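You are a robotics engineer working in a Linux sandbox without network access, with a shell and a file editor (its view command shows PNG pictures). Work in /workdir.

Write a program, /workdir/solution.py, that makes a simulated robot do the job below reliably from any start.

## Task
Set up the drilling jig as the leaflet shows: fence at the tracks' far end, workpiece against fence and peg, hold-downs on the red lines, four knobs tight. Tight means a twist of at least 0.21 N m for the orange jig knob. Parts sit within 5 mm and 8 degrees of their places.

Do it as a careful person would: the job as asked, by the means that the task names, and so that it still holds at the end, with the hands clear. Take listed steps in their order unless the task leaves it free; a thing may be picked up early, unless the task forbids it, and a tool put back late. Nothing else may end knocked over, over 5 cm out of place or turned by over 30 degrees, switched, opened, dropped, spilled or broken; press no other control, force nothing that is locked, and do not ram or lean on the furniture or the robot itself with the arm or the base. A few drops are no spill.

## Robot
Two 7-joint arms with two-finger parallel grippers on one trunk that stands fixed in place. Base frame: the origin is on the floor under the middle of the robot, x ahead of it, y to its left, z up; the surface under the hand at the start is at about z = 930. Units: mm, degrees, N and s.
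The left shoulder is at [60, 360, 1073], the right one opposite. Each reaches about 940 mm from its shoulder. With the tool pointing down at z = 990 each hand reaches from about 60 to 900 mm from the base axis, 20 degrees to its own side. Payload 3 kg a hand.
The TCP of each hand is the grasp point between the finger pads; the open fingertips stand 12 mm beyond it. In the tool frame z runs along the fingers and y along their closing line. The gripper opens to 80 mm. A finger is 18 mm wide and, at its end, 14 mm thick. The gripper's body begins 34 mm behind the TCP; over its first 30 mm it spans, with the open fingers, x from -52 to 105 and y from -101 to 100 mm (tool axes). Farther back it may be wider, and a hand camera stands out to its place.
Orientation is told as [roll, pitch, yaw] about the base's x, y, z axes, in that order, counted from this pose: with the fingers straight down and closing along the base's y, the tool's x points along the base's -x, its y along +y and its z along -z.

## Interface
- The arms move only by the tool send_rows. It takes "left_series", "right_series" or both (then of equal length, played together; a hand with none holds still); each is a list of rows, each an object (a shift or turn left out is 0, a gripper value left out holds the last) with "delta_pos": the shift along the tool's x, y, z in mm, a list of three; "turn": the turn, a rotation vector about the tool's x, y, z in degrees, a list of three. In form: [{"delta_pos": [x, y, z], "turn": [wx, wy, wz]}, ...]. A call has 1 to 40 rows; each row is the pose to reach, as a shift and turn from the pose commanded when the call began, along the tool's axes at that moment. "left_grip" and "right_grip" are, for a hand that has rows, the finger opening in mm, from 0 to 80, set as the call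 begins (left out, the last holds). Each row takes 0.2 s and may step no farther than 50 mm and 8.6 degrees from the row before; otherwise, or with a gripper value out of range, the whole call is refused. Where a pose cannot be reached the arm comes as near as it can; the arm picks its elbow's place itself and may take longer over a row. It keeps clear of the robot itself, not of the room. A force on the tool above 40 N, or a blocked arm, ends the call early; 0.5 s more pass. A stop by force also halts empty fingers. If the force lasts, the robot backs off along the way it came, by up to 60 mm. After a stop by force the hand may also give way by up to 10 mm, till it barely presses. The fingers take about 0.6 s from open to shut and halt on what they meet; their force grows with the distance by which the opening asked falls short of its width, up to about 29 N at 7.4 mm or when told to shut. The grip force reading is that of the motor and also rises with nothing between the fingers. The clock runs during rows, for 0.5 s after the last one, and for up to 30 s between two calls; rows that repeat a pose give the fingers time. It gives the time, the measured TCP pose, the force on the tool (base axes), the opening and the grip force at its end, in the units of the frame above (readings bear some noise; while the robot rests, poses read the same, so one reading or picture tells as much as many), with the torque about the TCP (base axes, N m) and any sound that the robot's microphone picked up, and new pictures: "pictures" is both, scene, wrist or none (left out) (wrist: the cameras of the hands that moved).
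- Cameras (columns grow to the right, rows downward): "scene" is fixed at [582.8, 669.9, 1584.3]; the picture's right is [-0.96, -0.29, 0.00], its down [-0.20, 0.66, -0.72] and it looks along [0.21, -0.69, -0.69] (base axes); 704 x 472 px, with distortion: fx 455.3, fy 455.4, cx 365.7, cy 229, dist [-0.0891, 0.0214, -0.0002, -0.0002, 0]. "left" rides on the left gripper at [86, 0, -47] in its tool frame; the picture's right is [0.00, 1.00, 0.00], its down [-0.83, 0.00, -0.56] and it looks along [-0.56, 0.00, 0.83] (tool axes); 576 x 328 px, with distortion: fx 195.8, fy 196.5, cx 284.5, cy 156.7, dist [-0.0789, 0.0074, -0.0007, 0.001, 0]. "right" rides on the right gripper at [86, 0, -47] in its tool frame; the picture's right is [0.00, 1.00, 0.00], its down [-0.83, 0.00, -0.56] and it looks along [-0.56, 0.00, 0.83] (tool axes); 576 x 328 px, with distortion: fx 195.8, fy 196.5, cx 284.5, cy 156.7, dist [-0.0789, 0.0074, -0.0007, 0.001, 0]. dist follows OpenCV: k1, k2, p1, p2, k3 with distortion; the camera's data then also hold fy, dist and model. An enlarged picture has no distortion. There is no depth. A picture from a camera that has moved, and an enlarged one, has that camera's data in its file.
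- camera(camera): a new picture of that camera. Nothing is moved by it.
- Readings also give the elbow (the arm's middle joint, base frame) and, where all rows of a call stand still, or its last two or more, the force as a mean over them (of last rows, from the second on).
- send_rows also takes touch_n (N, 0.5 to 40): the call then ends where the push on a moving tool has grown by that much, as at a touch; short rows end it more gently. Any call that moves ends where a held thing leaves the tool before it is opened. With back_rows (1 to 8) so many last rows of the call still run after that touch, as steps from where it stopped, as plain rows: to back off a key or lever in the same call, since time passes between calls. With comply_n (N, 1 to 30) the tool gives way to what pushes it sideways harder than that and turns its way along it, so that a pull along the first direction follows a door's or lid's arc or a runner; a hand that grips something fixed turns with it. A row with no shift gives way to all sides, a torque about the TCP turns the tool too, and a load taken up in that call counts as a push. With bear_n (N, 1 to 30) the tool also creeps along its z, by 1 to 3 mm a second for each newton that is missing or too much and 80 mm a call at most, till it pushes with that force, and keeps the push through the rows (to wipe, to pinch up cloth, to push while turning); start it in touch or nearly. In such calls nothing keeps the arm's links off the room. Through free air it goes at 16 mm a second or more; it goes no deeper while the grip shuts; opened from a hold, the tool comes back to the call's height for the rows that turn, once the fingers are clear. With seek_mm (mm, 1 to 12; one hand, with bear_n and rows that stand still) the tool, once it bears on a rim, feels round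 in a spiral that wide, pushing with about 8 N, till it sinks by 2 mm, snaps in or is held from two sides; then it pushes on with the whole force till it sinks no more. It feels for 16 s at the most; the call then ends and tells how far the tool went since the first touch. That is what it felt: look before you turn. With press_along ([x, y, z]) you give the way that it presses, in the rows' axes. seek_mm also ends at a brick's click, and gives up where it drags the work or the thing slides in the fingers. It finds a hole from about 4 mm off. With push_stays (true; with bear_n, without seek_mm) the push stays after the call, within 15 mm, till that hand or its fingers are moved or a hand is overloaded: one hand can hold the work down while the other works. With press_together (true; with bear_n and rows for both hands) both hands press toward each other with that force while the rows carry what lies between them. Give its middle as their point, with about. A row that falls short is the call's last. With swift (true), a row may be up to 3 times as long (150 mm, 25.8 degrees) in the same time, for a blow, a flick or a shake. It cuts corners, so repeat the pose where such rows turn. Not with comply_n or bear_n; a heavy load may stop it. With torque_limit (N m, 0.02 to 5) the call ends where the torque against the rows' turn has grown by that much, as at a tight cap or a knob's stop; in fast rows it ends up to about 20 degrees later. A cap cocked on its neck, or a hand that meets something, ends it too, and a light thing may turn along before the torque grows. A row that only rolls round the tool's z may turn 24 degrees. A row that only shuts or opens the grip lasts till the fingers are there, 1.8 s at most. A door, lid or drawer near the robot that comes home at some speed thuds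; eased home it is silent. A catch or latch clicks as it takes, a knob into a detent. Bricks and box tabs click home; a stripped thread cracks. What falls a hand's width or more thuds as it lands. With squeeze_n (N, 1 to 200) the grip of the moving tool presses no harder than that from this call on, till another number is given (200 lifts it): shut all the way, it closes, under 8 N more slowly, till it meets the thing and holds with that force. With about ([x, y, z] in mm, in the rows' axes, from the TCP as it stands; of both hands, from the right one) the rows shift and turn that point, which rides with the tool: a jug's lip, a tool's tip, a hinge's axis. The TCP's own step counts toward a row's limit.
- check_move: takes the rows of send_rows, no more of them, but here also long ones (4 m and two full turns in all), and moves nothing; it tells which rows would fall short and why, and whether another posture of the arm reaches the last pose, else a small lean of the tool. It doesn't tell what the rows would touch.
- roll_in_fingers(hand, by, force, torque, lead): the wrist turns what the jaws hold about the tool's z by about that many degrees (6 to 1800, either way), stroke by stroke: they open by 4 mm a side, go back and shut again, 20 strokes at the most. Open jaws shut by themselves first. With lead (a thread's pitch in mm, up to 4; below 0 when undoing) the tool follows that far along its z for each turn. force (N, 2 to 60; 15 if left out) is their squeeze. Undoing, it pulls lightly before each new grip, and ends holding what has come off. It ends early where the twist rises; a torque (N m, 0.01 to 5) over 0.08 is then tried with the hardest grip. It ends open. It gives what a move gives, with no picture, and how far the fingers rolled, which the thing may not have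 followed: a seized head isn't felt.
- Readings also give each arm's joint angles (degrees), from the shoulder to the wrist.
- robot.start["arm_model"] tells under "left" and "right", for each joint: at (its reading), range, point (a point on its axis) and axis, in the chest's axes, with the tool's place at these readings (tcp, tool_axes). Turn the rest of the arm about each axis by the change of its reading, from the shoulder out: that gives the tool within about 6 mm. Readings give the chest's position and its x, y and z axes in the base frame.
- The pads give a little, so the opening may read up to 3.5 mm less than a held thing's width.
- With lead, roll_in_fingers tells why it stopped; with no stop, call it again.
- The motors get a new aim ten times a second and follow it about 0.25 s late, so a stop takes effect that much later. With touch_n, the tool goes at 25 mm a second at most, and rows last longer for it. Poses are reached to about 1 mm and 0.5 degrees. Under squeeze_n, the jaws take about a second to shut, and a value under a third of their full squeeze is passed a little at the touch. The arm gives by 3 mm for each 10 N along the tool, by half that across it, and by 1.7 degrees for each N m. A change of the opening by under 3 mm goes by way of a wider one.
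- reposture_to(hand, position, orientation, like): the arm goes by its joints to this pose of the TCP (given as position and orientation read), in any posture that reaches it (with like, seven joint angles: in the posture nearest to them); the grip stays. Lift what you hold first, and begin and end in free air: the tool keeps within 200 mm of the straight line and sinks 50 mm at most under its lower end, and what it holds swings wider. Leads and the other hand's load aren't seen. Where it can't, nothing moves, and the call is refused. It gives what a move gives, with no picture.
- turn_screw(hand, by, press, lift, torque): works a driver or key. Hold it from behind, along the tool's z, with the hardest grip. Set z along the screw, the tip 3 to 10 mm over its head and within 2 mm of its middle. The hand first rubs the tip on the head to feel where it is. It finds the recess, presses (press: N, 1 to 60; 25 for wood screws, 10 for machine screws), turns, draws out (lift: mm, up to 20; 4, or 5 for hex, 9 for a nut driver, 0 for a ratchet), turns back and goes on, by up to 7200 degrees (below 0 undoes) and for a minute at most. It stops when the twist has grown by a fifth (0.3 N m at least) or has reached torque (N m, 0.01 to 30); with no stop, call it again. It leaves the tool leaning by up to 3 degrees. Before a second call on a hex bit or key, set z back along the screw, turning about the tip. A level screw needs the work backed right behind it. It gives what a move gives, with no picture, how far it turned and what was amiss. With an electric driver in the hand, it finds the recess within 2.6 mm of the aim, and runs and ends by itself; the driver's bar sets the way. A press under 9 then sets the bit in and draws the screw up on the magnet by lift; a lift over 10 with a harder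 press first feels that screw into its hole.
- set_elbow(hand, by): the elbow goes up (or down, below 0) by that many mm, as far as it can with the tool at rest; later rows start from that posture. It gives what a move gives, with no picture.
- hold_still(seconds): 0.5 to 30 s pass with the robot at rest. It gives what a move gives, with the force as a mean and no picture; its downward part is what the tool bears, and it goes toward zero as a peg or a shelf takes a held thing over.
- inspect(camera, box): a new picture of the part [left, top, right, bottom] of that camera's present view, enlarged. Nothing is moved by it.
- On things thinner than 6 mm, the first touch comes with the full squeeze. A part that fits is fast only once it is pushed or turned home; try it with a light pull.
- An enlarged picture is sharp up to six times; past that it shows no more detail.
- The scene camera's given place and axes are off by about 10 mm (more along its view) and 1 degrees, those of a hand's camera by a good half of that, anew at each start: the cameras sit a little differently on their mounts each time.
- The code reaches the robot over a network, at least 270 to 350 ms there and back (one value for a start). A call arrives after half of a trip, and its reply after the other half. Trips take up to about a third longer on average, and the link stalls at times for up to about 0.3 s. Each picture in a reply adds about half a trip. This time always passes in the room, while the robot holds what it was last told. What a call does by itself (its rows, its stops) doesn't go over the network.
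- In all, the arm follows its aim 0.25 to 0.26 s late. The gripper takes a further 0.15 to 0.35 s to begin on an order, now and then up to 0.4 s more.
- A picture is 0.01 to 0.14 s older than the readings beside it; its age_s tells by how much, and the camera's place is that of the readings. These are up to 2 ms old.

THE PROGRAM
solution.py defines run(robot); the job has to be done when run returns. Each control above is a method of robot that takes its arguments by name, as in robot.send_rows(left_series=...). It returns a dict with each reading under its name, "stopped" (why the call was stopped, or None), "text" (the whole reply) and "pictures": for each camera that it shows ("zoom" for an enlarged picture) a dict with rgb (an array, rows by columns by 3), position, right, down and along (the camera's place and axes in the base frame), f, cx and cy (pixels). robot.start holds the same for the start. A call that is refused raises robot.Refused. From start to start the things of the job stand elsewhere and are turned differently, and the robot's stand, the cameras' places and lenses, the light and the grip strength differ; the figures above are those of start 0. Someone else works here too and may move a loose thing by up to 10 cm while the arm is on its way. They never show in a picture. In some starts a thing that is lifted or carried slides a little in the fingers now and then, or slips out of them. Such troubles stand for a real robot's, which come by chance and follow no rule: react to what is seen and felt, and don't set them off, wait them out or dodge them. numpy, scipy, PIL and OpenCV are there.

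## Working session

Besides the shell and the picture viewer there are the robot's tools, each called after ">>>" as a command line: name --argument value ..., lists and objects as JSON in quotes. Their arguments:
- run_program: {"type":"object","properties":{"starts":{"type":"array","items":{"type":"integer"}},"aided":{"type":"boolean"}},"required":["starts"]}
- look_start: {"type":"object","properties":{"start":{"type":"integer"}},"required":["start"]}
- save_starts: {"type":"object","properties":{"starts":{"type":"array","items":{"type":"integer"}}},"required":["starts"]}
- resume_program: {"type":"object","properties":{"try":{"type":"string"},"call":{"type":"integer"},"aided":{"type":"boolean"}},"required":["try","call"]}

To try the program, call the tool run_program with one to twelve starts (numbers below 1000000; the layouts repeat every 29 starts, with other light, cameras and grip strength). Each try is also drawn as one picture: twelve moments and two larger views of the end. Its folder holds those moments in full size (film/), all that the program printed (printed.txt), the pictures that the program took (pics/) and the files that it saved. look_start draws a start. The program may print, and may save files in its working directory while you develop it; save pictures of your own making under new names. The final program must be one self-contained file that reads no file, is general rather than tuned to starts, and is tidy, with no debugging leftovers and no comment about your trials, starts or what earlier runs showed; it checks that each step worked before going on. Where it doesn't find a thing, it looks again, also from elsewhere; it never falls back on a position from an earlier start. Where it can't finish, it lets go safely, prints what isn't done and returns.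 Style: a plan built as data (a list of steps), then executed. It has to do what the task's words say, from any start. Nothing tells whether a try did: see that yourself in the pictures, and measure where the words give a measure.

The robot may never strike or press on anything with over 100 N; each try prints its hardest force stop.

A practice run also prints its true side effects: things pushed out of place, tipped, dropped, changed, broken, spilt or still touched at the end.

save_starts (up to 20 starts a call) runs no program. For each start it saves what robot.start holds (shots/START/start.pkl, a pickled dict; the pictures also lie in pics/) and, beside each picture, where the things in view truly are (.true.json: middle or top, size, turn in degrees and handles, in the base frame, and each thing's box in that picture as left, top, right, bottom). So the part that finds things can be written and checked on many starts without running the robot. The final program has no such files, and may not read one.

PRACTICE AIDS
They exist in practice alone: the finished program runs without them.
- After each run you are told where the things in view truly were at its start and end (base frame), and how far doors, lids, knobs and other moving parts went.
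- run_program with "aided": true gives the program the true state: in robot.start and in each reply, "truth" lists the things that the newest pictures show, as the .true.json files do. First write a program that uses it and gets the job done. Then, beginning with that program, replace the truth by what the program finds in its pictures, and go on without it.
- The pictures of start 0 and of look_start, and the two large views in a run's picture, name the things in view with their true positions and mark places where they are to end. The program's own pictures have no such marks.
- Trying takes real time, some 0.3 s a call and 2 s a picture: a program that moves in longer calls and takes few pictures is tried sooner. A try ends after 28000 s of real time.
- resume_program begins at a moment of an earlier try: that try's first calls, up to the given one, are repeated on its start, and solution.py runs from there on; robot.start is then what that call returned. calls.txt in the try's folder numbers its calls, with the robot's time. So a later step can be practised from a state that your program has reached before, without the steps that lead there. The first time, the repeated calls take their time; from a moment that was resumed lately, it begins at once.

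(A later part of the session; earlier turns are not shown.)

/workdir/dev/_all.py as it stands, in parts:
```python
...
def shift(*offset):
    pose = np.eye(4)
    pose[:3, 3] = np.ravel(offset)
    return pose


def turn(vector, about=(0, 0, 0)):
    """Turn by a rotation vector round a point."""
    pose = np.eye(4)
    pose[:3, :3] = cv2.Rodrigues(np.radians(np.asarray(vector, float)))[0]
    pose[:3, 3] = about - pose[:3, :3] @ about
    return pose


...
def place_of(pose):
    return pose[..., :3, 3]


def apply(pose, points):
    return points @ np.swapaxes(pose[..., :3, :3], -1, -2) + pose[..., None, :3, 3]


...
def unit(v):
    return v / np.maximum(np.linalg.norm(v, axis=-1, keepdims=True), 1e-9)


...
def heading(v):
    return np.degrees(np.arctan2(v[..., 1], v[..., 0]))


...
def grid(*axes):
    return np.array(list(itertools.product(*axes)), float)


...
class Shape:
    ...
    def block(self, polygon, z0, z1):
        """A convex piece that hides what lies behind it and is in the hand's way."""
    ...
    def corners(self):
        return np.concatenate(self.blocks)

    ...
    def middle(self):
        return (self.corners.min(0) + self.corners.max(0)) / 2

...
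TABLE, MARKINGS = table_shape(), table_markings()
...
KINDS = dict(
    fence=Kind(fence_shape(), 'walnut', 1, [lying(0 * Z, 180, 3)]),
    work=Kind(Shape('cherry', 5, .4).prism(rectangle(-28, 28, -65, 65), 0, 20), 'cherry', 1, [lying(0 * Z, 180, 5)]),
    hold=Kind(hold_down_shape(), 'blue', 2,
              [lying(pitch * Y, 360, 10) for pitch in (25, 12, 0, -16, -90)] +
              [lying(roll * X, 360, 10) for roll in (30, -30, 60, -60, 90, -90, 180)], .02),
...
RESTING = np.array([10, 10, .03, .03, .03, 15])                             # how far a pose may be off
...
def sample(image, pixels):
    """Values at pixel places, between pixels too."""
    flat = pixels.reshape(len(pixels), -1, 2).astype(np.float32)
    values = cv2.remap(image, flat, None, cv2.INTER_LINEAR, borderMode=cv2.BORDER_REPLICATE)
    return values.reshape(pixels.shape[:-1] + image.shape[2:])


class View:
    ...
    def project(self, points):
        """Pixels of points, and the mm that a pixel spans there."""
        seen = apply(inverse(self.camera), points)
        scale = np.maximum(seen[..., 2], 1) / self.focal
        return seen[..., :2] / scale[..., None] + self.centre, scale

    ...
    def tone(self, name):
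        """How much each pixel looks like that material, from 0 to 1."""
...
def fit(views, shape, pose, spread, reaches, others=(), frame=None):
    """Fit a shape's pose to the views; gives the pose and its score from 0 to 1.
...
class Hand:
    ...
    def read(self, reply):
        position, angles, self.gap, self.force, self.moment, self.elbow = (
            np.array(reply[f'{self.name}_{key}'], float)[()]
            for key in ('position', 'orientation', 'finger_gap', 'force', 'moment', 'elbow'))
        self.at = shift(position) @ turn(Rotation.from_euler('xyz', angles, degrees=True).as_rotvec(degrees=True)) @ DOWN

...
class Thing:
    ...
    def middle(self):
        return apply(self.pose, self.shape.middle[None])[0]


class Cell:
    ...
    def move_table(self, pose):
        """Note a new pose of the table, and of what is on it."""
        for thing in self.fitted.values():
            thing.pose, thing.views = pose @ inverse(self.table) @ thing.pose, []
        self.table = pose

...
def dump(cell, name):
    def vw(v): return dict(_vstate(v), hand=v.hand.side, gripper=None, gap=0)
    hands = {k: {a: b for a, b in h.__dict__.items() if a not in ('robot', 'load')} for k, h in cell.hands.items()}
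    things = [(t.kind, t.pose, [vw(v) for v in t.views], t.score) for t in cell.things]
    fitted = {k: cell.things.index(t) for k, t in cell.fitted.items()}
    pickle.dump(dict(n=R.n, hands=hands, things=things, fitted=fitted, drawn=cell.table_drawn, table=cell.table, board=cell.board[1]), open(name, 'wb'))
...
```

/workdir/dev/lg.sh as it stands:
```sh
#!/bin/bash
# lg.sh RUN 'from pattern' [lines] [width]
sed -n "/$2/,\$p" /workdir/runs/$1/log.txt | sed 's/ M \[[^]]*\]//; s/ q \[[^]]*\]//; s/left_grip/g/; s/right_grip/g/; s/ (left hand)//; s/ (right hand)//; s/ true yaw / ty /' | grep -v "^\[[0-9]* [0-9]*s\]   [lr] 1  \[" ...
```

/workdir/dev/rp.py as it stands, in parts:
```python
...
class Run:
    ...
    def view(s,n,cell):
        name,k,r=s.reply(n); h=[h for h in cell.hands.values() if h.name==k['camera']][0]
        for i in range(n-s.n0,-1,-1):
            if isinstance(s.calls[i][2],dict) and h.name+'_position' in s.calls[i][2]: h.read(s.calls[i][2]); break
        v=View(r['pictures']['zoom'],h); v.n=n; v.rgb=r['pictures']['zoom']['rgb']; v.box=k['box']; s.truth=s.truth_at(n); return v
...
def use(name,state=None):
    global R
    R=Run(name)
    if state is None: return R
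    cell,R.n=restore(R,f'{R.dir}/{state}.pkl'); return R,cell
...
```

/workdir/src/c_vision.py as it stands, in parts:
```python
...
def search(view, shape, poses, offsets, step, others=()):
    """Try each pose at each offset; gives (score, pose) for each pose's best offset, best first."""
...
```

```bash
cd /workdir; python3 - <<'E'
import re,glob,collections,numpy as np
S=collections.defaultdict(list)
for f in glob.glob('runs/02[02]_*/log.txt')+glob.glob('runs/019_*/log.txt'):
    for l in open(f,errors='ignore'):
        m=re.search(r'\] (measure|relocate) (True|False) (\w+) (?:\S+ )?([\d.]+) \[.*ERR \[([^]]*)\]',l)
        if m:
            e=np.linalg.norm(np.array(m[5].split(),float)[:2])
            S[m[1],m[3],e<4].append(float(m[4]))
for k in sorted(S): 
    v=np.sort(S[k]); print(k,len(v),v[:8],np.median(v),v[-5:])
E
sed -n 1,297p src/c_vision.py
```

```text
('measure', 'bolt', np.False_) 86 [0.   0.17 0.32 0.33 0.35 0.37 0.37 0.37] 0.41 [0.56 0.56 0.57 0.59 0.59]
('measure', 'bolt', np.True_) 231 [0.42 0.44 0.46 0.46 0.47 0.48 0.49 0.49] 0.74 [0.96 0.97 0.97 0.98 0.98]
('measure', 'fence', np.True_) 13 [0.52 0.53 0.54 0.54 0.54 0.55 0.55 0.55] 0.55 [0.56 0.56 0.58 0.61 0.63]
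('measure', 'hold', np.True_) 16 [0.62 0.67 0.68 0.69 0.69 0.69 0.7  0.7 ] 0.7 [0.72 0.72 0.72 0.72 0.73]
('measure', 'knob', np.False_) 2 [0.15 0.27] 0.21000000000000002 [0.15 0.27]
('measure', 'knob', np.True_) 48 [0.59 0.68 0.73 0.74 0.74 0.75 0.75 0.77] 0.87 [0.92 0.92 0.93 0.94 0.95]
('measure', 'peg', np.True_) 40 [0.55 0.59 0.6  0.6  0.61 0.61 0.62 0.62] 0.68 [0.83 0.83 0.83 0.83 0.86]
('measure', 'work', np.True_) 71 [0.51 0.54 0.55 0.56 0.61 0.62 0.66 0.66] 0.72 [0.82 0.83 0.83 0.84 0.89]
('relocate', 'bolt', np.True_) 58 [0.59 0.61 0.62 0.63 0.63 0.65 0.66 0.66] 0.71 [0.83 0.84 0.86 0.86 0.88]
('relocate', 'fence', np.True_) 36 [0.64 0.64 0.65 0.65 0.65 0.67 0.67 0.68] 0.73 [0.83 0.83 0.84 0.84 0.84]
('relocate', 'hold', np.True_) 39 [0.58 0.59 0.64 0.66 0.67 0.67 0.69 0.69] 0.78 [0.87 0.88 0.88 0.88 0.95]
('relocate', 'knob', np.False_) 3 [0.69 0.88 0.9 ] 0.88 [0.69 0.88 0.9 ]
('relocate', 'knob', np.True_) 58 [0.63 0.7  0.72 0.73 0.74 0.74 0.74 0.76] 0.87 [0.9  0.9  0.9  0.91 0.95]
('relocate', 'peg', np.True_) 25 [0.54 0.55 0.56 0.61 0.61 0.62 0.64 0.64] 0.69 [0.8  0.85 0.86 0.87 0.87]
('relocate', 'work', np.True_) 16 [0.7  0.78 0.78 0.78 0.78 0.78 0.79 0.79] 0.79 [0.8  0.8  0.8  0.83 0.88]


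# ---------------------------------------------------------------- seeing

# Nominal place of a hand camera in its tool's frame; columns: right, down, along, position.
MOUNT = np.array([[0, -.8267, -.5627, 86], [1, 0, 0, 0], [0, -.5627, .8267, -47], [0, 0, 0, 1]])
MOUNT[:3, :3] = Rotation.from_matrix(MOUNT[:3, :3]).as_matrix()
OPPONENTS = np.float32([[1 / 3, 1, 0], [1 / 3, -1, 1], [1 / 3, 0, -1]])     # rgb to brightness and two hues
RESTING = np.array([10, 10, .03, .03, .03, 15])                             # how far a pose may be off
LEANING = np.array([10, 10, 4, 7, 7, 15])
STRESS = np.float32([1, 2, 2])                                              # shadows change brightness, not hue


def sample(image, pixels):
    """Values at pixel places, between pixels too."""
    flat = pixels.reshape(len(pixels), -1, 2).astype(np.float32)
    values = cv2.remap(image, flat, None, cv2.INTER_LINEAR, borderMode=cv2.BORDER_REPLICATE)
    return values.reshape(pixels.shape[:-1] + image.shape[2:])


class View:
    """An undistorted hand-camera picture and where it was taken from."""

    def __init__(self, picture, hand):
        self.hand, self.tool, self.gripper = hand, hand.at, gripper_shape(hand.gap)
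        self.focal, self.centre = picture['f'], np.array([picture['cx'], picture['cy']]) - .5
        self.size = np.array(picture['rgb'].shape[1::-1])
        self.light = picture['rgb'].astype(np.float32) + 12
        self.colour = np.log(self.light) @ OPPONENTS
        self.maps = {}

    @property
    def camera(self):
        return self.tool @ self.hand.mount

    def project(self, points):
        """Pixels of points, and the mm that a pixel spans there."""
        seen = apply(inverse(self.camera), points)
        scale = np.maximum(seen[..., 2], 1) / self.focal
        return seen[..., :2] / scale[..., None] + self.centre, scale

    def rays(self, pixels):
        flat = (pixels - self.centre) / self.focal
        return np.c_[flat, np.ones(len(flat))] @ self.camera[:3, :3].T

    def on_level(self, pixels, z):
        rays, eye = self.rays(pixels), place_of(self.camera)
        return eye + rays * ((z - eye[2]) / np.minimum(rays[:, 2], -1e-3))[:, None]

    def shows(self, pixels):
        return ((pixels > 2) & (pixels < self.size - 3)).all(-1)

    def tone(self, name):
        """How much each pixel looks like that material, from 0 to 1."""
        if name not in self.maps:
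            start, end, width = HUES[name]
            hue = cv2.GaussianBlur(self.colour, None, .8)[..., 1:] - self.hand.cast - np.float32(start)
            run = np.float32(end) - np.float32(start)
            off = hue - np.clip(hue @ run / (run @ run), 0, 1)[..., None] * run
            self.maps[name] = 1 / (1 + (dot(off, off) / width ** 2) ** 2)
        return self.maps[name]

    def ridges(self, reduce):
        """Edge strength from 0 to 1 for eight directions, in the picture shrunk by reduce."""
        if reduce not in self.maps:
            small = cv2.resize(self.colour * STRESS, None, fx=1 / reduce, fy=1 / reduce, interpolation=cv2.INTER_AREA)
            small = cv2.GaussianBlur(small, None, .6)
            dx, dy = (cv2.Scharr(small, -1, *order) / 32 for order in ((1, 0), (0, 1)))
            xx, xy, yy = dot(dx, dx), dot(dx, dy), dot(dy, dy)
            strength = (xx + yy) / (xx + yy + .04 ** 2)
            layers = []
            for angle in np.arange(8) * np.pi / 8:
                c, s = np.cos(angle), np.sin(angle)
                share = (c * c * xx + 2 * c * s * xy + s * s * yy) / (xx + yy + 1e-9)
                layers.append(cv2.dilate((share ** 3 * strength).astype(np.float32), np.ones((3, 3))))
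            self.maps[reduce] = np.array(layers)
        return self.maps[reduce]

    def outline(self, shape, pose, others=()):
        """The shape's visible edges: points, pixels, outward normals, mm a pixel, tone on the contour."""
        eye = place_of(self.camera)
        local = place_of(inverse(pose) @ self.camera)
        point, along, first, second = np.moveaxis(shape.edges, 1, 0)
        faces = np.array([dot(first, local - point) > 0, dot(second, local - point) > 0])
        contour = faces[0] != faces[1]
        keep = np.flatnonzero(contour | (faces[0] & ~shape.smooth))
        keep = keep[~shape.crossed(local, point[keep], -999, -.3)]
        points = apply(pose, point[keep])
        pixels, scale = self.project(points)
        seen = self.shows(pixels)
        for other, where in [(self.gripper, self.tool), *others]:
            back = inverse(where)
            seen &= ~other.crossed(apply(back, eye[None])[0], apply(back, points), -999, -.8)
        keep, points, pixels, scale = keep[seen], points[seen], pixels[seen], scale[seen]
        ahead, aside = (self.project(points + .05 * v[keep] @ pose[:3, :3].T)[0] - pixels
                        for v in (along, second if shape is TABLE else first + second))
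        normals = unit(ahead)[:, ::-1] * (1, -1)
        normals *= np.where(dot(normals, aside) < 0, -1, 1)[:, None]
        free = shape is TABLE or contour[keep] & ~shape.crossed(local, point[keep], .3, 999)
        length = np.minimum(np.linalg.norm(ahead, axis=1) * scale / .05, 1)
        weight = length * np.where(free, 1, .5)
        return Outline(points, pixels, normals, scale, shape.tones[keep] * free, weight, seen.sum() / max(len(seen), 1))

    def tone_step(self, tones, inner, outer):
        """How much more of their tone the inner pixels have than the outer; 1 where there is no tone."""
        step = np.ones(inner.shape[:-1], np.float32)
        for k in set(tones) - {0}:
            image, rows = self.tone(TONES[k]), tones == k
            step[rows] = np.clip(sample(image, inner[rows]) - sample(image, outer[rows]), 0, 1)
        return step

    def match(self, outline, reach):
        """For each edge point the picture's edge within reach mm: its plane, the miss in mm, its worth."""
        half = np.maximum(reach / outline.scale, 2.5)
        steps = np.linspace(-1.3, 1.3, 53)
        across = outline.normals[:, None]
        line = outline.pixels[:, None] + across * (half[:, None] * steps)[..., None]
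        stride = half * (steps[1] - steps[0])
        tangent = across[..., ::-1] * (1, -1) * np.maximum(.5 / outline.scale, 1)[:, None, None]
        profile = sum(sample(self.light, line + k * tangent) for k in (-1, -.5, 0, .5, 1))
        profile = (profile / profile.mean(1, keepdims=True)) @ OPPONENTS * STRESS
        blur = max(1.0, .8 / np.median(stride))
        slope = np.linalg.norm(gaussian_filter1d(profile, blur, axis=1, order=1), axis=2) * blur * 2.5
        apart = across * np.maximum(.7 / outline.scale, 1.5)[:, None, None]
        step = self.tone_step(outline.tones, line - apart, line + apart)
        merit = slope * (.15 + step) * np.exp(-.5 * (steps / .8) ** 2)
        peak = np.zeros(slope.shape, bool)
        peak[:, 1:-1] = (slope[:, 1:-1] >= slope[:, 2:]) & (slope[:, 1:-1] > slope[:, :-2])
        rows, best = np.arange(len(half)), np.clip((merit * peak).argmax(1), 1, len(steps) - 2)
        left, top, right = (slope[rows, best + k] for k in (-1, 0, 1))
        fine = np.clip((left - right) / np.minimum(2 * (left - 2 * top + right), -1e-9), -1, 1)
        found = line[rows, best] + outline.normals * (fine * stride)[:, None]
        planes = unit(np.cross(self.rays(found), self.rays(found + tangent[:, 0])))
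        worth = top ** 2 / (top ** 2 + .08 ** 2) * (.3 + .7 * step[rows, best]) * peak[rows, best]
        return planes, dot(planes, outline.points - place_of(self.camera)), worth


@dataclass
class Outline:
    points: np.ndarray
    pixels: np.ndarray
    normals: np.ndarray
    scale: np.ndarray
    tones: np.ndarray
    weight: np.ndarray
    share: float    # how much of it is neither hidden by other things nor out of the picture


def pulls(view, shape, pose, reach, others):
    """One view's edges as linear equations on a shift and turn of the shape, and how well it fits."""
    outline = view.outline(shape, pose, others)
    if len(outline.points) < 8:
        return np.zeros((0, 3)), np.zeros((0, 3)), np.zeros(0), np.zeros(0), np.zeros(2)
    planes, miss, worth = view.match(outline, reach)
    blur = np.hypot(.12, .4 * outline.scale)
    weight = outline.weight * worth / (1 + (miss / np.maximum(reach / 2.5, blur)) ** 2) ** 2
    weight *= 25 / max(outline.weight.sum(), 25) / np.hypot(blur, reach / 6) ** 2
    agree = outline.weight * worth * np.exp(-.5 * (miss / (2.2 * blur)) ** 2)
    return outline.points, planes, miss, weight, np.array([agree.sum(), outline.weight.sum()])


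def slopes(points, planes, frame):
    """How the misses grow as the points shift and turn in a frame's axes."""
    turned = np.radians(np.cross(points - place_of(frame), planes))
    return np.c_[planes @ frame[:3, :3], turned @ frame[:3, :3]]


def moved(frame, step):
    return frame @ shift(step[:3]) @ turn(step[3:])


def fit(views, shape, pose, spread, reaches, others=(), frame=None):
    """Fit a shape's pose to the views; gives the pose and its score from 0 to 1.

    spread holds how far it is likely to be off, along and about the axes of frame.
    """
    frame = shift(apply(pose, shape.corners).mean(0)) if frame is None else frame
    held, total, stiffness = inverse(frame) @ pose, np.zeros(6), np.diag(1 / np.square(spread))
    for reach in reaches:
        normal, pull, score = stiffness.copy(), stiffness @ total, np.array([0, 1e-9])
        for view in views:
            points, planes, miss, weight, agree = pulls(view, shape, frame @ held, reach, others)
            rows = slopes(points, planes, frame)
            normal += rows.T @ (rows * weight[:, None])
            pull += rows.T @ (miss * weight)
            score += agree
        step = -np.linalg.solve(normal, pull)
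        frame, total = moved(frame, step), total + step
    return frame @ held, score[0] / score[1]


def search(view, shape, poses, offsets, step, others=()):
    """Try each pose at each offset; gives (score, pose) for each pose's best offset, best first."""
    scale = view.project(place_of(poses[0])[None])[1][0]
    reduce = max(1, round(step / scale * .8) / 2)
    ridges, results = view.ridges(reduce), []
    for pose in poses:
        outline = view.outline(shape, pose, others)
        if len(outline.points) < 12:
            continue
        some = slice(None, None, len(outline.points) // 70 + 1)
        pixels = view.project(outline.points[some, None] + offsets)[0]
        normals, weight = outline.normals[some, None], outline.weight[some]
        layer = np.round(heading(normals) / 22.5).astype(int) % 8
        u, v = np.moveaxis(np.clip((pixels + .5) / reduce, 0, np.array(ridges.shape[:0:-1]) - 1).astype(int), 2, 0)
        apart = normals * max(step, 2) / scale
        tone = view.tone_step(outline.tones[some], pixels - apart, pixels + apart)
        scores = weight @ (ridges[layer, v, u] * (.3 + .7 * tone) * view.shows(pixels)) / (weight.sum() + 3)
        results.append((scores.max(), shift(offsets[scores.argmax()]) @ pose))
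    return sorted(results, key=lambda result: -result[0])


def calibrate_roughly(views, table):
    """Shift the table and one camera's mount so that the places where its views show the table agree."""
    rows, misses = [], []
    for view in views:
        _, pose = search(view, TABLE, [table], grid(span(27, 3), span(27, 3), span(18, 6)), 3)[0]
        pose, _ = fit([view], TABLE, pose, (10, 10, 10, 1, 1, 2), (6, 4, 3, 2, 1.2))
        rows.append(np.c_[X, Y, -view.camera[:3, :3]])
        misses.append(place_of(pose) - place_of(table))
    step = np.linalg.lstsq(np.concatenate(rows), np.concatenate(misses), rcond=None)[0]
    views[0].hand.mount = views[0].hand.mount @ shift(step[2:])
    return shift(*step[:2], 0) @ table


def calibrate(views, table, reaches):
    """Fit the level table's pose and the mounts of the cameras that saw it; gives the pose and the views' scores."""
    hands = list(dict.fromkeys(view.hand for view in views))
    spread = np.r_[50, 50, .02, .02, .02, 5, np.tile([10, 10, 15, .7, .7, .7], len(hands))]
    stiffness, total = np.diag(1 / spread ** 2), np.zeros(len(spread))
    for reach in reaches:
        normal, pull, scores = stiffness.copy(), stiffness @ total, []
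        for view in views:
            points, planes, miss, weight, agree = pulls(view, TABLE, table, reach, ())
            rows, k = np.zeros((len(miss), len(spread))), 6 + 6 * hands.index(view.hand)
            rows[:, :6], rows[:, k:k + 6] = slopes(points, planes, table), -slopes(points, planes, view.camera)
            normal += rows.T @ (rows * 4 * weight[:, None])
            pull += rows.T @ (miss * 4 * weight)
            scores.append(agree[0] / max(agree[1], 1))
        step = -np.linalg.solve(normal, pull)
        table, total = moved(table, step[:6]), total + step
        for k, hand in enumerate(hands, 1):
            hand.mount = moved(hand.mount, step[6 * k:6 * k + 6])
    return table, scores


def locate(kind, views, centre, radius, ground, others):
    """The best-fitting pose of a part that lies within radius of centre, and its score."""
    shape, step = KINDS[kind].shape, max(2.0, radius / 7)
    levels = ground.levels(centre, radius + 15)
    sight = centre - place_of(views[0].camera)

    def rest_on(pose, level):
        """The pose moved along the line of sight till it rests on the level."""
        return shift(sight / sight[2] * (level - apply(pose, shape.corners)[:, 2].min())) @ pose

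    poses = [shift(centre) @ turn(Z * yaw) @ rest @ shift(-shape.middle) for rest, yaws in KINDS[kind].rests for yaw in yaws]
    poses = [rest_on(pose, np.mean(levels)) for pose in poses]
    starts = []
    for _, pose in search(views[0], shape, poses, grid(span(radius, step), span(radius, step), [0]), step, others):
        if len(starts) < 5 and all(distance(pose, other)[1] > 22 for other in starts):
            starts.append(pose)
    fits = [lay(kind, views, rest_on(pose, level), step, ground, others) for pose in starts for level in levels]
    return max(fits, key=lambda result: result[1], default=(None, 0))


def lay(kind, views, pose, slack, ground, others):
    """Fit a lying part; it is let lean only if that fits clearly better, and it must rest on something."""
    shape, reaches = KINDS[kind].shape, np.geomspace(2 * slack, .7, 6)
    flat = fit(views, shape, pose, RESTING, reaches, others)
    free = fit(views, shape, flat[0], LEANING, np.r_[reaches, .7], others)
    inside = np.concatenate([.6 * block + .4 * block.mean(0) for block in shape.blocks])
    tone = sample(views[0].tone(KINDS[kind].tone), views[0].project(apply(flat[0], inside))[0]).mean()
    shown = min(views[0].outline(shape, flat[0], others).share / .7, 1) * min(tone / .1, 1)
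    rated = [(pose, score * shown - doubt - .15 * (abs(ground.gap(shape, pose)) > 3.5))
             for (pose, score), doubt in ((flat, 0), (free, KINDS[kind].doubt))]
    return max(rated, key=lambda result: result[1])


def blobs(view, kind, hidden, ground):
    """Middles of the patches of a kind's colour that the known shapes don't explain, largest first."""
    shape, eye = KINDS[kind].shape, place_of(view.camera)
    mask = (view.tone(KINDS[kind].tone) > .5).astype(np.uint8)
    for other, pose in hidden:
        for block in other.blocks:
            pixels = np.clip(view.project(apply(pose, block))[0], -5000, 5000)
            hull = cv2.convexHull(pixels.round().astype(np.int32))
            cv2.fillConvexPoly(mask, hull, 0)
            cv2.polylines(mask, [hull], True, 0, 4)
    mask = cv2.morphologyEx(mask, cv2.MORPH_OPEN, np.ones((2, 2), np.uint8))
    mask = cv2.morphologyEx(mask, cv2.MORPH_CLOSE, np.ones((5, 5), np.uint8))
    places, side = [], np.prod(np.sort(np.ptp(shape.corners, axis=0))[:2])
    for left, top, width, height, area in sorted(cv2.connectedComponentsWithStats(mask)[2][1:], key=lambda s: -s[4]):
        place = ground.hit(eye, view.rays(np.array([[left + width / 2, top + height / 2]]) - .5)[0], 10)
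        if place is not None and .15 < area * view.project(place[None])[1][0] ** 2 / side < 25:
            places.append(place)
    return places
```

```bash
cd /workdir/dev; cat > t32.py <<'E'
import rp,sys,re,glob
from rp import *
from multiprocessing import Pool
def work(d):
    name=os.path.basename(d); out=[]; step=0; cur=None; tab=None
    for l in open(d+'/log.txt',errors='ignore'):
        m=re.search(r'=== STEP (\d+)',l)
        if m: step=int(m[1])
        m=re.search(r'\] (?:refit \d+|table) \[([^]]*)\] yaw (\S+)',l)
        if m: tab=shift(np.array(m[1].split(),float)+18*Z)@turn(float(m[2])*Z)
        m=re.search(r'^\[(\d+).*\] measure (True|False) bolt \S+ ([\d.]+) \[([^]]*)\] yaw (\S+).*ERR \[([^]]*)\]',l)
        if not m or m[2]=='False': continue
        if cur!=step:
            try: r,cell=use(name,f'state{step}'); r.quiet=True; cur=step
            except Exception as e: continue
        n=int(m[1])-1; v=r.view(n,cell); sh=KINDS['bolt'].shape
        cell.move_table(tab)
        pose=shift(np.array(m[4].split(),float))@turn(float(m[5])*Z)@shift(-sh.middle)
        e=np.linalg.norm(np.array(m[6].split(),float)[:2])
        others=[(TABLE,tab)]+[(t.shape,t.pose) for t in cell.fitted.values() if np.linalg.norm(t.middle-apply(pose,sh.middle[None])[0])>8]
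        sc=lambda p:fit([v],sh,p,RESTING/(30,30,1,1,1,30),(.7,),others)[1]
        way=tab[:3,0]
        s=[sc(shift(k*way)@pose) for k in (0,-9,9)]
        sight=place_of(v.camera)-place_of(pose); az=(heading(sight)-heading(way)+90)%180-90
        pts=apply(pose,grid([0],[0],[30,35,40,45,48])); tone=sample(v.tone('steel'),v.project(pts)[0]).mean(); blue=sample(v.tone('blue'),v.project(pts)[0]).mean()
        out.append((name,n,step,e<4,float(m[3]),*s,az,np.degrees(np.arccos(unit(sight)[2])),tone,blue))
    return out
if __name__=='__main__':
    with Pool(8) as p: res=sum(p.map(work,glob.glob('/workdir/runs/02[02]_*')),[])
    pickle.dump(res,open('t32.pkl','wb'))
    for ok in (True,False):
        rows=sorted([x for x in res if x[3]==ok],key=lambda x:(x[5]-max(x[6:8]))*(1 if ok else -1))
        print(ok,len(rows))
        for x in rows[:14]: print(x[:3],np.array(x[4:]))
E
nproc; time python3 t32.py
```

```text
2
True 231
('022_start51', 222, 6) [ 0.49  0.5   0.28  0.58 -1.26  3.8   1.    0.16]
('022_start49', 302, 6) [  0.49   0.47   0.33   0.46 -20.23   3.66   0.87   0.1 ]
('022_start29', 195, 6) [0.47 0.46 0.36 0.44 7.89 3.54 1.   0.12]
('020_start3', 130, 1) [ 0.61  0.59  0.55  0.23 -0.43 27.28  0.4   0.1 ]
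('022_start30', 345, 6) [  0.42   0.43   0.35   0.39 -38.75   3.71   0.7    0.11]
('020_start9', 169, 4) [0.49 0.49 0.45 0.4  0.41 2.15 0.99 0.14]
('020_start2', 164, 4) [  0.48   0.45   0.39   0.34 -39.53   3.68   0.88   0.13]
('022_start49', 262, 6) [  0.46   0.46   0.25   0.41 -53.12   3.6    0.94   0.1 ]
('022_start39', 192, 3) [ 0.54  0.5   0.42  0.31 -5.52  3.79  1.    0.14]
('022_start45', 239, 6) [ 0.5   0.48  0.4   0.29 -5.9   3.38  1.    0.14]
('022_start49', 222, 6) [  0.44   0.44   0.24   0.33 -52.42   3.36   0.94   0.1 ]
('022_start39', 199, 6) [ 0.49  0.5   0.37  0.39 -7.36  3.25  1.    0.14]
('022_start45', 174, 3) [ 0.54  0.51  0.39  0.32 -7.3   3.83  1.    0.14]
('022_start30', 437, 6) [  0.54   0.54   0.32   0.41 -35.09   3.67   0.71   0.11]
False 40
('022_start44', 512, 2) [ 0.59  0.58  0.04  0.4  80.25 12.63  0.    0.99]
('022_start44', 881, 2) [ 0.56  0.56  0.05  0.41 82.78 12.65  0.    1.  ]
('022_start44', 528, 2) [ 0.54  0.54  0.04  0.4  80.65 12.19  0.    1.  ]
('022_start44', 895, 2) [ 0.42  0.42  0.29  0.06 76.5  13.63  0.    0.99]
('022_start44', 240, 2) [ 0.46  0.45  0.32  0.32 21.76 21.82  0.    1.  ]
('022_start44', 906, 2) [ 0.59  0.59  0.46  0.32 -2.51 24.93  0.    1.  ]
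('022_start44', 832, 2) [ 0.56  0.57  0.05  0.45 80.46 12.29  0.    1.  ]
('022_start44', 374, 2) [ 0.48  0.47  0.36  0.33 21.57 21.95  0.    1.  ]
('022_start44', 199, 2) [ 0.48  0.47  0.36  0.34 21.58 21.91  0.    1.  ]
('022_start44', 261, 2) [ 0.47  0.47  0.36  0.32 21.78 21.47  0.    1.  ]
('022_start44', 480, 2) [ 0.57  0.54  0.05  0.43 77.84 13.06  0.    1.  ]
('022_start44', 303, 2) [ 0.46  0.45  0.34  0.35 20.73 21.79  0.    1.  ]
('022_start44', 397, 2) [ 0.5   0.5   0.04  0.39 85.54 12.    0.    1.  ]
('022_start44', 848, 2) [ 0.52  0.52  0.03  0.42 80.71 13.02  0.    1.  ]
real	0m27.052s
user	0m45.533s
sys	0m4.248s
```

```bash
cd /workdir/dev; python3 - <<'E'
import re
s=open('t32.py').read()
s=s.replace("measure (True|False) bolt \\S+ (","measure (True|False) \\w+ \\S+ (").replace("sh=KINDS['bolt'].shape","kind=l.split()[4]; sh=KINDS[kind].shape")
i=s.index("        others=["); j=s.index("    return out")
s=s[:i]+"""        inside = np.concatenate([.6 * block + .4 * block.mean(0) for block in sh.blocks])
        t=sample(v.tone(KINDS[kind].tone),v.project(apply(pose,inside))[0])
        out.append((name,n,step,e<4,kind,float(m[3]),t.mean(),np.quantile(t,.8)))
"""+s[j:]
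i=s.index("    for ok in")
s=s[:i]+"""    for kind in KINDS:
      for ok in (True,False):
        rows=sorted([x for x in res if x[3]==ok and x[4]==kind],key=lambda x:x[6]*(1 if ok else -1))
        print(kind,ok,len(rows))
        for x in rows[:4]: print(x[:3],np.array(x[5:]))
"""
open('t33.py','w').write(s)
E
python3 t33.py
```

```text
fence True 13
('020_start3', 197, 4) [0.55 0.9  0.99]
('022_start37', 204, 6) [0.52 0.92 0.99]
('022_start29', 222, 6) [0.55 0.95 1.  ]
('022_start45', 262, 6) [0.54 0.96 1.  ]
fence False 0
work True 71
('020_start2', 460, 10) [0.51 0.91 0.98]
('022_start42', 742, 12) [0.71 0.92 1.  ]
('022_start42', 563, 12) [0.69 0.92 1.  ]
('022_start42', 581, 12) [0.78 0.92 1.  ]
work False 0
hold True 16
('022_start39', 706, 14) [0.72 0.97 1.  ]
('022_start33', 601, 14) [0.69 0.97 1.  ]
('022_start42', 845, 14) [0.69 0.97 1.  ]
('020_start2', 605, 12) [0.72 0.98 1.  ]
hold False 0
knob True 48
('022_start39', 814, 16) [0.59 0.49 0.6 ]
('022_start51', 269, 7) [0.9  0.81 0.93]
('022_start42', 323, 7) [0.9  0.82 0.96]
('020_start9', 259, 5) [0.88 0.82 0.97]
knob False 0
peg True 40
('020_start5', 1200, 7) [0.61 0.61 1.  ]
('020_start5', 1229, 7) [0.63 0.63 1.  ]
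('020_start5', 1215, 7) [0.63 0.63 1.  ]
('020_start5', 795, 3) [0.86 0.66 0.93]
peg False 0
bolt True 231
('022_start56', 760, 7) [0.69 0.   0.  ]
('022_start56', 455, 7) [0.57 0.   0.  ]
('022_start56', 551, 7) [0.93 0.05 0.  ]
('022_start35', 306, 8) [0.95 0.05 0.08]
bolt False 40
('022_start44', 528, 2) [0.54 0.04 0.04]
('022_start44', 463, 2) [0.5  0.04 0.03]
('022_start44', 895, 2) [0.42 0.03 0.  ]
('022_start44', 906, 2) [0.59 0.02 0.  ]
```

```bash
cd /workdir; dev/lg.sh 022_start42 'STEP 12' 200 200 | grep -a "measure\|PUSH\|TROUBLE\|touch_n\|refit" | cut -c1-160 | head -48
```

```text
[524 1163s] refit 524 [709.7  39.6 960. ] yaw 0.0 tilt 0.0 ERR [-0.3 -0.4 -0. ] ty -90.0 tilt 0
[531 1182s]   r 8 {'touch_n': 5} [654.7, -169.3, 959.6] [0.3, 0.7, 0.0] F [0.0, -0.1, -0.4] g 68.0  
[533 1186s]   r 5 {'touch_n': 9} [654.3, -169.6, 965.1] [0.1, 0.5, 0.0] F [0.0, 0.7, -1.3] g 55.7  
[540 1198s]   r 8 {'touch_n': 4} [707.4, 36.8, 995.7] [0.1, 0.3, 90.0] F [1.3, -0.8, -0.6] g 55.7 stopped in row 6: TOUCH 
[545 1203s] refit 545 [708.8  39.6 960. ] yaw 0.0 tilt 0.0 ERR [-1.2 -0.4 -0. ] ty -90.0 tilt 0
[545 1203s] measure True work 544 0.69 [707.4  37.2 988. ] yaw -180.0 tilt 0.0 ERR [-0.6  0.2 -0. ] ty 90.0 tilt 0 rel [-1.37 -2.34 -0.01]
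[545 1203s] PUSH work [ 1.  0. -0.] 33.8
[548 1211s]   r 5 {'touch_n': 4} [655.7, 34.7, 994.2] [-0.3, -0.3, 89.7] F [-0.7, -0.7, 0.4] g 0.0  
[550 1214s]   r 10 {'touch_n': 5} [667.3, 37.1, 992.5] [0.2, 0.0, 90.2] F [-0.2, 0.8, 0.3] g 0.0 stopped in row 5: TOUCH 
[555 1219s] refit 555 [709.4  39.8 960. ] yaw 0.1 tilt 0.0 ERR [-0.6 -0.2 -0. ] ty -90.0 tilt 0
[555 1219s] measure True work 554 0.72 [713.1  37.1 988. ] yaw -179.9 tilt 0.0 ERR [ 0.1  0.1 -0. ] ty 90.0 tilt 0 rel [ 3.66 -2.65 -0.01]
[555 1219s] PUSH work [ 1.  0. -0.] 28.7
[557 1226s]   r 5 {'touch_n': 4} [661.4, 37.8, 992.9] [-0.3, 0.0, 89.8] F [0.4, 0.3, 0.2] g 0.2  
[558 1228s]   r 9 {'touch_n': 5} [695.1, 36.2, 993.4] [0.1, 0.2, 90.0] F [-0.4, -1.1, 0.3] g 0.2  
[559 1231s]   r 14 {'touch_n': 3} [700.2, 36.9, 993.7] [0.0, 0.1, 89.9] F [-0.6, -0.7, 0.7] g 0.2 stopped in row 10: TOUCH 
[564 1237s] refit 564 [709.4  39.5 960. ] yaw -0.0 tilt 0.0 ERR [-0.6 -0.5 -0. ] ty -90.0 tilt 0
[564 1237s] measure True work 563 0.69 [740.8  36.6 987.9] yaw 179.5 tilt 0.0 ERR [-1.2 -0.4 -0.1] ty 89.0 tilt 0 rel [31.33 -2.86 -0.01]
[564 1237s] PUSH work [ 1.  0. -0.] 1.1
[566 1245s]   r 5 {'touch_n': 4} [688.9, 36.7, 992.7] [0.3, 0.0, 90.0] F [-0.1, 0.2, 0.3] g 0.0  
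[567 1246s]   r 2 {'touch_n': 5} [694.7, 36.8, 993.1] [-0.5, 0.1, 90.0] F [-0.1, -0.6, -0.2] g 0.0  
[568 1249s]   r 14 {'touch_n': 3} [700.4, 36.8, 993.8] [-0.5, 0.1, 90.0] F [-1.1, 0.3, -0.2] g 0.0 stopped in row 13: TOUCH 
[573 1255s] refit 573 [709.6  39.4 960. ] yaw -0.1 tilt 0.0 ERR [-0.4 -0.6 -0. ] ty -90.0 tilt 0
[573 1255s] measure True work 572 0.69 [740.9  36.6 987.9] yaw 179.4 tilt 0.0 ERR [-1.1 -0.4 -0.1] ty 89.0 tilt 0 rel [31.3  -2.82 -0.01]
[573 1255s] PUSH work [ 1.  0. -0.] 1.1
[575 1262s]   r 5 {'touch_n': 4} [689.4, 36.1, 992.1] [0.3, 0.0, 90.2] F [-0.5, -0.3, -0.6] g 0.0  
[576 1264s]   r 2 {'touch_n': 5} [694.9, 37.0, 993.1] [0.3, 0.0, 90.2] F [0.1, 0.1, 0.0] g 0.0  
[577 1267s]   r 15 {'touch_n': 3} [700.3, 37.3, 993.4] [-0.1, -0.3, 90.1] F [-1.1, -0.3, 0.0] g 0.0 stopped in row 14: TOUCH 
[582 1273s] refit 582 [709.4  39.2 960. ] yaw -0.1 tilt 0.0 ERR [-0.6 -0.8 -0. ] ty -90.0 tilt 0
[582 1273s] measure True work 581 0.78 [740.5  36.7 987.9] yaw 179.3 tilt 0.0 ERR [-0.5 -0.3 -0.1] ty 89.0 tilt 0 rel [31.05 -2.41 -0.02]
[582 1273s] PUSH work [ 1.  0. -0.] 1.3
[584 1280s]   r 5 {'touch_n': 4} [688.5, 36.3, 994.2] [0.1, 0.3, 90.1] F [-0.2, -0.3, 0.5] g 0.0  
[586 1282s]   r 2 {'touch_n': 5} [695.1, 36.5, 993.0] [0.0, -0.4, 89.6] F [-0.3, 0.5, 0.1] g 0.0  
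[587 1286s]   r 14 {'touch_n': 3} [700.3, 36.3, 992.7] [0.0, -0.4, 89.6] F [-0.8, -0.6, -0.1] g 0.0 stopped in row 13: TOUCH 
[592 1292s] refit 592 [709.4  39.6 960. ] yaw -0.1 tilt 0.0 ERR [-0.6 -0.4 -0. ] ty -90.0 tilt 0
[592 1292s] measure True work 591 0.72 [740.8  36.9 987.9] yaw 179.4 tilt 0.0 ERR [-1.2 -0.1 -0.1] ty 89.0 tilt 0 rel [31.41 -2.67 -0.02]
[592 1292s] PUSH work [ 1.  0. -0.] 1.0
[594 1300s]   r 5 {'touch_n': 4} [690.4, 38.2, 993.2] [-0.1, 0.2, 90.3] F [0.4, 0.8, 0.1] g 0.0  
[596 1302s]   r 2 {'touch_n': 5} [695.3, 37.0, 992.0] [0.2, -0.3, 90.3] F [0.7, 0.2, 0.2] g 0.0  
[597 1306s]   r 15 {'touch_n': 3} [700.2, 36.2, 992.8] [0.2, -0.3, 90.3] F [0.4, 0.6, 0.1] g 0.0 stopped in row 13: TOUCH 
[598 1307s] TROUBLE the workpiece does not lie against fence and peg
[616 1345s] refit 616 [709.6  39.6 960. ] yaw 0.0 tilt 0.0 ERR [-0.4 -0.4 -0. ] ty -90.0 tilt 0
[616 1345s] measure True work 615 0.79 [740.9  37.  987.9] yaw 179.7 tilt 0.0 ERR [-1.1 -0.  -0.1] ty 89.0 tilt 0 rel [31.29 -2.69 -0.02]
[616 1345s] PUSH work [ 1. -0. -0.] 1.1
[618 1353s]   l 5 {'touch_n': 4} [690.1, 38.6, 995.8] [0.0, -0.2, -89.8] F [1.1, -0.7, -0.8] g 0.1  
[620 1356s]   l 2 {'touch_n': 5} [696.0, 37.8, 993.5] [0.0, -0.2, -90.3] F [-0.2, 0.5, -0.1] g 0.1  
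[621 1358s]   l 14 {'touch_n': 3} [699.8, 38.2, 992.2] [0.0, -0.2, -90.3] F [-0.8, 1.0, 0.8] g 0.1 stopped in row 9: TOUCH 
[626 1363s] refit 626 [710.1  39.9 960. ] yaw -0.1 tilt 0.0 ERR [ 0.1 -0.1 -0. ] ty -90.0 tilt 0
[626 1363s] measure True work 625 0.79 [741.6  37.  987.9] yaw 179.6 tilt 0.0 ERR [-0.4  0.  -0.1] ty 89.0 tilt 0 rel [31.45 -2.88 -0.02]
```

```bash
cd /workdir/dev; python3 - <<'E'
s=open('t33.py').read()
s=s.replace("t.mean(),np.quantile(t,.8)","t[inside[:,2]>=inside[:,2].max()-.1].mean(),t.max(),sample(v.tone(KINDS[kind].tone),v.project(apply(pose,top))[0]).mean()").replace("        t=sample","        top=(.6*sh.corners+.4*sh.middle*(1,1,0)+.4*sh.corners*Z)[sh.corners[:,2]>sh.corners[:,2].max()-1]\n        t=sample").replace("x[6]*","x[8]*").replace("rows[:4]","rows[:6 if kind=='bolt' else 1]")
open('t33.py','w').write(s)
E
python3 t33.py; cd ..; dev/lg.sh 022_start56 'STEP 7' 200 200 | grep -av "refit\|load before" | cut -c1-175 | sed -n '1,30p;84,100p'
```

```text
fence True 13
('022_start45', 262, 6) [0.54 0.97 1.   0.9 ]
fence False 0
work True 71
('022_start42', 563, 12) [0.69 0.92 1.   0.89]
work False 0
hold True 16
('022_start42', 821, 13) [0.7 1.  1.  1. ]
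hold False 0
knob True 48
('022_start39', 814, 16) [0.59 0.59 1.   0.6 ]
knob False 0
peg True 40
('022_start45', 464, 9) [0.81 0.9  1.   0.93]
peg False 0
bolt True 231
('022_start56', 760, 7) [0.69 0.   0.   0.  ]
('022_start56', 455, 7) [0.57 0.   0.02 0.  ]
('022_start35', 306, 8) [0.95 0.07 0.13 0.07]
('022_start56', 551, 7) [0.93 0.08 1.   0.2 ]
('020_start9', 152, 2) [0.89 0.64 1.   0.22]
('020_start9', 504, 9) [0.85 0.59 1.   0.41]
bolt False 40
('022_start44', 240, 2) [0.46 0.   0.   0.  ]
('022_start44', 199, 2) [0.48 0.   0.   0.  ]
('022_start44', 261, 2) [0.47 0.   0.   0.  ]
('022_start44', 374, 2) [0.48 0.   0.   0.  ]
('022_start44', 303, 2) [0.46 0.   0.   0.  ]
('022_start44', 724, 2) [0.47 0.   0.   0.  ]
[278 580s] === STEP 7 right fence knob
[279 583s]   l 8 {'g': 80.0} [782.1, -84.3, 1046.4] [-0.3, 29.9, 157.1] F [-0.6, 0.3, -0.5] g 79.6  
[281 583s] measure True bolt 280 0.96 [ 822.4 -101.6  991.4] yaw 6.1 tilt 0.1 ERR [ 0.4  0.4 -0.6] ty 97.0 tilt 0 rel [  85.   -100.19  -10.45]
[282 594s]   l 31  [400.2, 421.9, 1119.4] [0.3, -0.2, -0.1] F [0.2, 0.0, 0.0] g 79.6  
[283 596s]    set_elbow left [400.4, 421.8, 1119.3] [-68.7, 317.3, 1372.1] [-16, -39, 5, 147, 3, 71, -13] None clock: 595.8 left_position: [400.4, 421.8, 1119.3] left_orientat
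[284 599s]   r 13 {'g': 80.0} [684.3, -282.1, 1009.6] [-0.2, 15.1, 29.8] F [0.4, -0.2, -0.2] g 80.0  
[285 599s] locate knob [285] 0.88 [ 664.8 -294.7  952.6] yaw -0.2 tilt 0.0 ERR [-0.2  0.3 -0.4] ty -180.0 tilt 0
[285 599s] locate knob [285, 54] 0.78 [ 664.9 -294.7  952.5] yaw 59.9 tilt 0.0 ERR [-0.1  0.3 -0.5] ty -180.0 tilt 0
[285 599s] relocate True knob 0.88 [ 664.9 -294.7  952.5] yaw 59.9 tilt 0.0 ERR [-0.1  0.3 -0.5] ty -180.0 tilt 0
[286 599s] PICK knob right cost 2.5 lean 20>20 final True tcp [-0.89  0.51 18.32]
[287 605s]   r 8 {'g': 42.8} [662.5, -295.2, 987.8] [-0.1, -20.2, 30.1] F [1.0, -0.2, -0.4] g 42.7  
[288 605s] confirm knob [ 664.9 -294.7  952.6] yaw 60.0 tilt 0.0 ERR [-0.1  0.3 -0.4] ty -180.0 tilt 0
[289 608s]   r 8 {'touch_n': 5} [662.1, -296.4, 957.8] [0.0, -20.1, 30.0] F [0.1, 0.1, 0.1] g 42.7  
[290 609s]   r 2  [663.5, -294.7, 959.1] [0.0, -20.2, 30.1] F [-0.4, 0.2, -0.5] g 42.7  
[293 613s]   r 1 {'g': 0.0} [665.0, -295.7, 960.4] [0.0, -19.7, 30.1] F [-0.2, 0.3, 0.6] g 29.6  
[294 615s]   r 4 {'touch_n': 9} [664.5, -294.9, 966.5] [0.0, -19.7, 30.1] F [0.3, 0.3, 0.0] g 29.6  
[295 618s]   r 12  [821.4, -101.4, 1047.5] [-0.2, -19.6, 67.1] F [0.4, 0.2, -0.7] g 29.6  
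[296 618s] load knob slid [-0. -0. -0. -0. -0.  0.] [ 821.6 -101.1 1039.7] yaw 97.0 tilt 0.2 ERR [-0.4 -0.1 -0.3] ty -143.0 tilt 0
[297 620s]   r 3  [821.4, -101.8, 1038.9] [-0.3, -19.6, 67.1] F [-0.2, -0.7, -0.5] g 29.6  
[299 624s]   r 8 {'touch_n': 2.5} [822.1, -102.3, 1034.2] [0.1, -19.9, 67.0] F [1.0, -0.5, 0.1] g 29.6 stopped in row 8: TOUCH 
[299 624s] lower left -0.7
[300 628s]   r 13 {'swift': False} [821.8, -101.5, 1034.3] [-0.1, -19.9, -22.5] F [0.6, -0.8, -0.6] g 29.6  
[301 629s]   r 4 {'touch_n': 3.5} [822.1, -101.6, 1034.8] [-0.2, -19.7, -22.7] F [-0.6, -0.2, -1.5] g 29.6 stopped in row 4: TOUCH 
[303 632s]   r 1 {'g': 42.6} [821.4, -101.0, 1034.1] [0.0, -20.1, -22.8] F [0.0, -0.5, 0.1] g 42.7  
[303 632s] released
[304 633s]   r 2  [822.9, -100.5, 1063.3] [0.0, -20.0, -22.8] F [-0.7, 0.4, 0.4] g 42.7  
[305 639s]   r 26 {'g': 80.0} [800.2, -92.5, 1087.4] [-0.2, 15.3, 157.0] F [0.4, -0.2, 0.3] g 79.3  
[307 639s] measure True knob 306 0.85 [ 822.2 -102.1 1026.4] yaw 7.2 tilt 0.0 ERR [ 0.2 -0.1 -0.6] ty 127.0 tilt 0 rel [ 84.79 -99.77  37.52]
[307 639s] STROKE right 60 lean 20
[308 646s]   r 20 {'g': 42.8} [821.6, -101.9, 1064.1] [-0.1, -20.4, 37.0] F [-0.8, -0.7, 0.4] g 42.7  
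[364 772s]   r 4 {'swift': True, 'g': 42.8} [819.1, -99.4, 1028.6] [-0.1, -19.7, 37.5] F [-0.2, 0.9, -1.0] g 42.3  
[365 774s]   r 5 {'swift': True, 'torque_limit': 0.15, 'g': 0.0} [819.4, -101.7, 1028.9] [-0.7, -20.3, -22.8] F [1.6, -3.7, 1.0] g 29.4  
[366 776s]   r 4 {'swift': True, 'g': 42.8} [819.4, -101.4, 1029.2] [0.0, -20.0, 37.3] F [0.0, -0.7, 0.1] g 42.7  
[367 778s]   r 5 {'swift': True, 'torque_limit': 0.15, 'g': 0.0} [820.0, -101.8, 1029.2] [0.4, -19.8, 19.3] F [0.0, 0.3, 0.6] g 29.5 stopped in row 4: the force on the tool pa
[367 778s] TROUBLE the right hand did not get there: stopped in row 4: the force on the tool passed its limit at 40 N (the readings are from after the stop); the commanded pos
[368 780s]   r 1 {'g': 42.8} [820.3, -102.6, 1029.1] [0.4, -19.8, 19.3] F [-0.2, 0.5, 0.6] g 43.4  
[369 782s]   r 2  [820.4, -102.6, 1059.9] [0.4, -19.8, 19.3] F [-0.6, -1.0, 0.3] g 43.4  
[370 787s]   r 24 {'g': 80.0} [768.6, -40.2, 1118.2] [0.3, 25.0, -172.2] F [-0.6, -0.1, -0.6] g 79.8  
[372 791s]   r 11 {'g': 80.0} [822.6, -296.9, 1128.4] [0.2, 25.0, -172.4] F [-0.3, -1.7, 0.1] g 79.8  
[374 794s]   r 9 {'g': 80.0} [632.7, -320.0, 1128.4] [0.2, 25.1, -172.3] F [0.3, 0.3, 0.1] g 79.8  
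[376 801s]   r 29  [401.6, -423.1, 1120.7] [-0.3, 0.0, 0.3] F [0.2, -0.1, 0.9] g 79.8  
[377 803s]    set_elbow right [401.7, -423.3, 1120.6] [-52.0, -268.4, 1366.4] [-30, -40, 16, 147, 11, 72, -21] None clock: 803.0 left_position: [401.1, 421.6, 1119.1] left_ori
[378 809s]   l 27 {'g': 80.0} [534.0, -9.3, 1127.2] [-0.1, 25.1, -173.0] F [-0.8, -0.3, -0.5] g 79.6  
[380 813s]   l 11 {'g': 80.0} [563.5, 258.0, 1128.5] [0.0, 25.1, -172.9] F [0.9, 0.6, -0.3] g 79.6  
[382 816s]   l 9 {'g': 80.0} [750.7, 282.3, 1127.6] [0.0, 25.0, -172.9] F [0.5, -0.7, -0.1] g 79.6  
[384 820s]   l 14 {'g': 80.0} [783.8, -81.6, 1061.4] [-0.1, 29.7, 157.0] F [0.0, 0.7, -0.3] g 79.6  
[387 823s]   l 4 {'g': 80.0} [784.9, -82.2, 1062.6] [0.0, 29.7, 157.1] F [-0.2, 0.3, 0.2] g 79.6  
```

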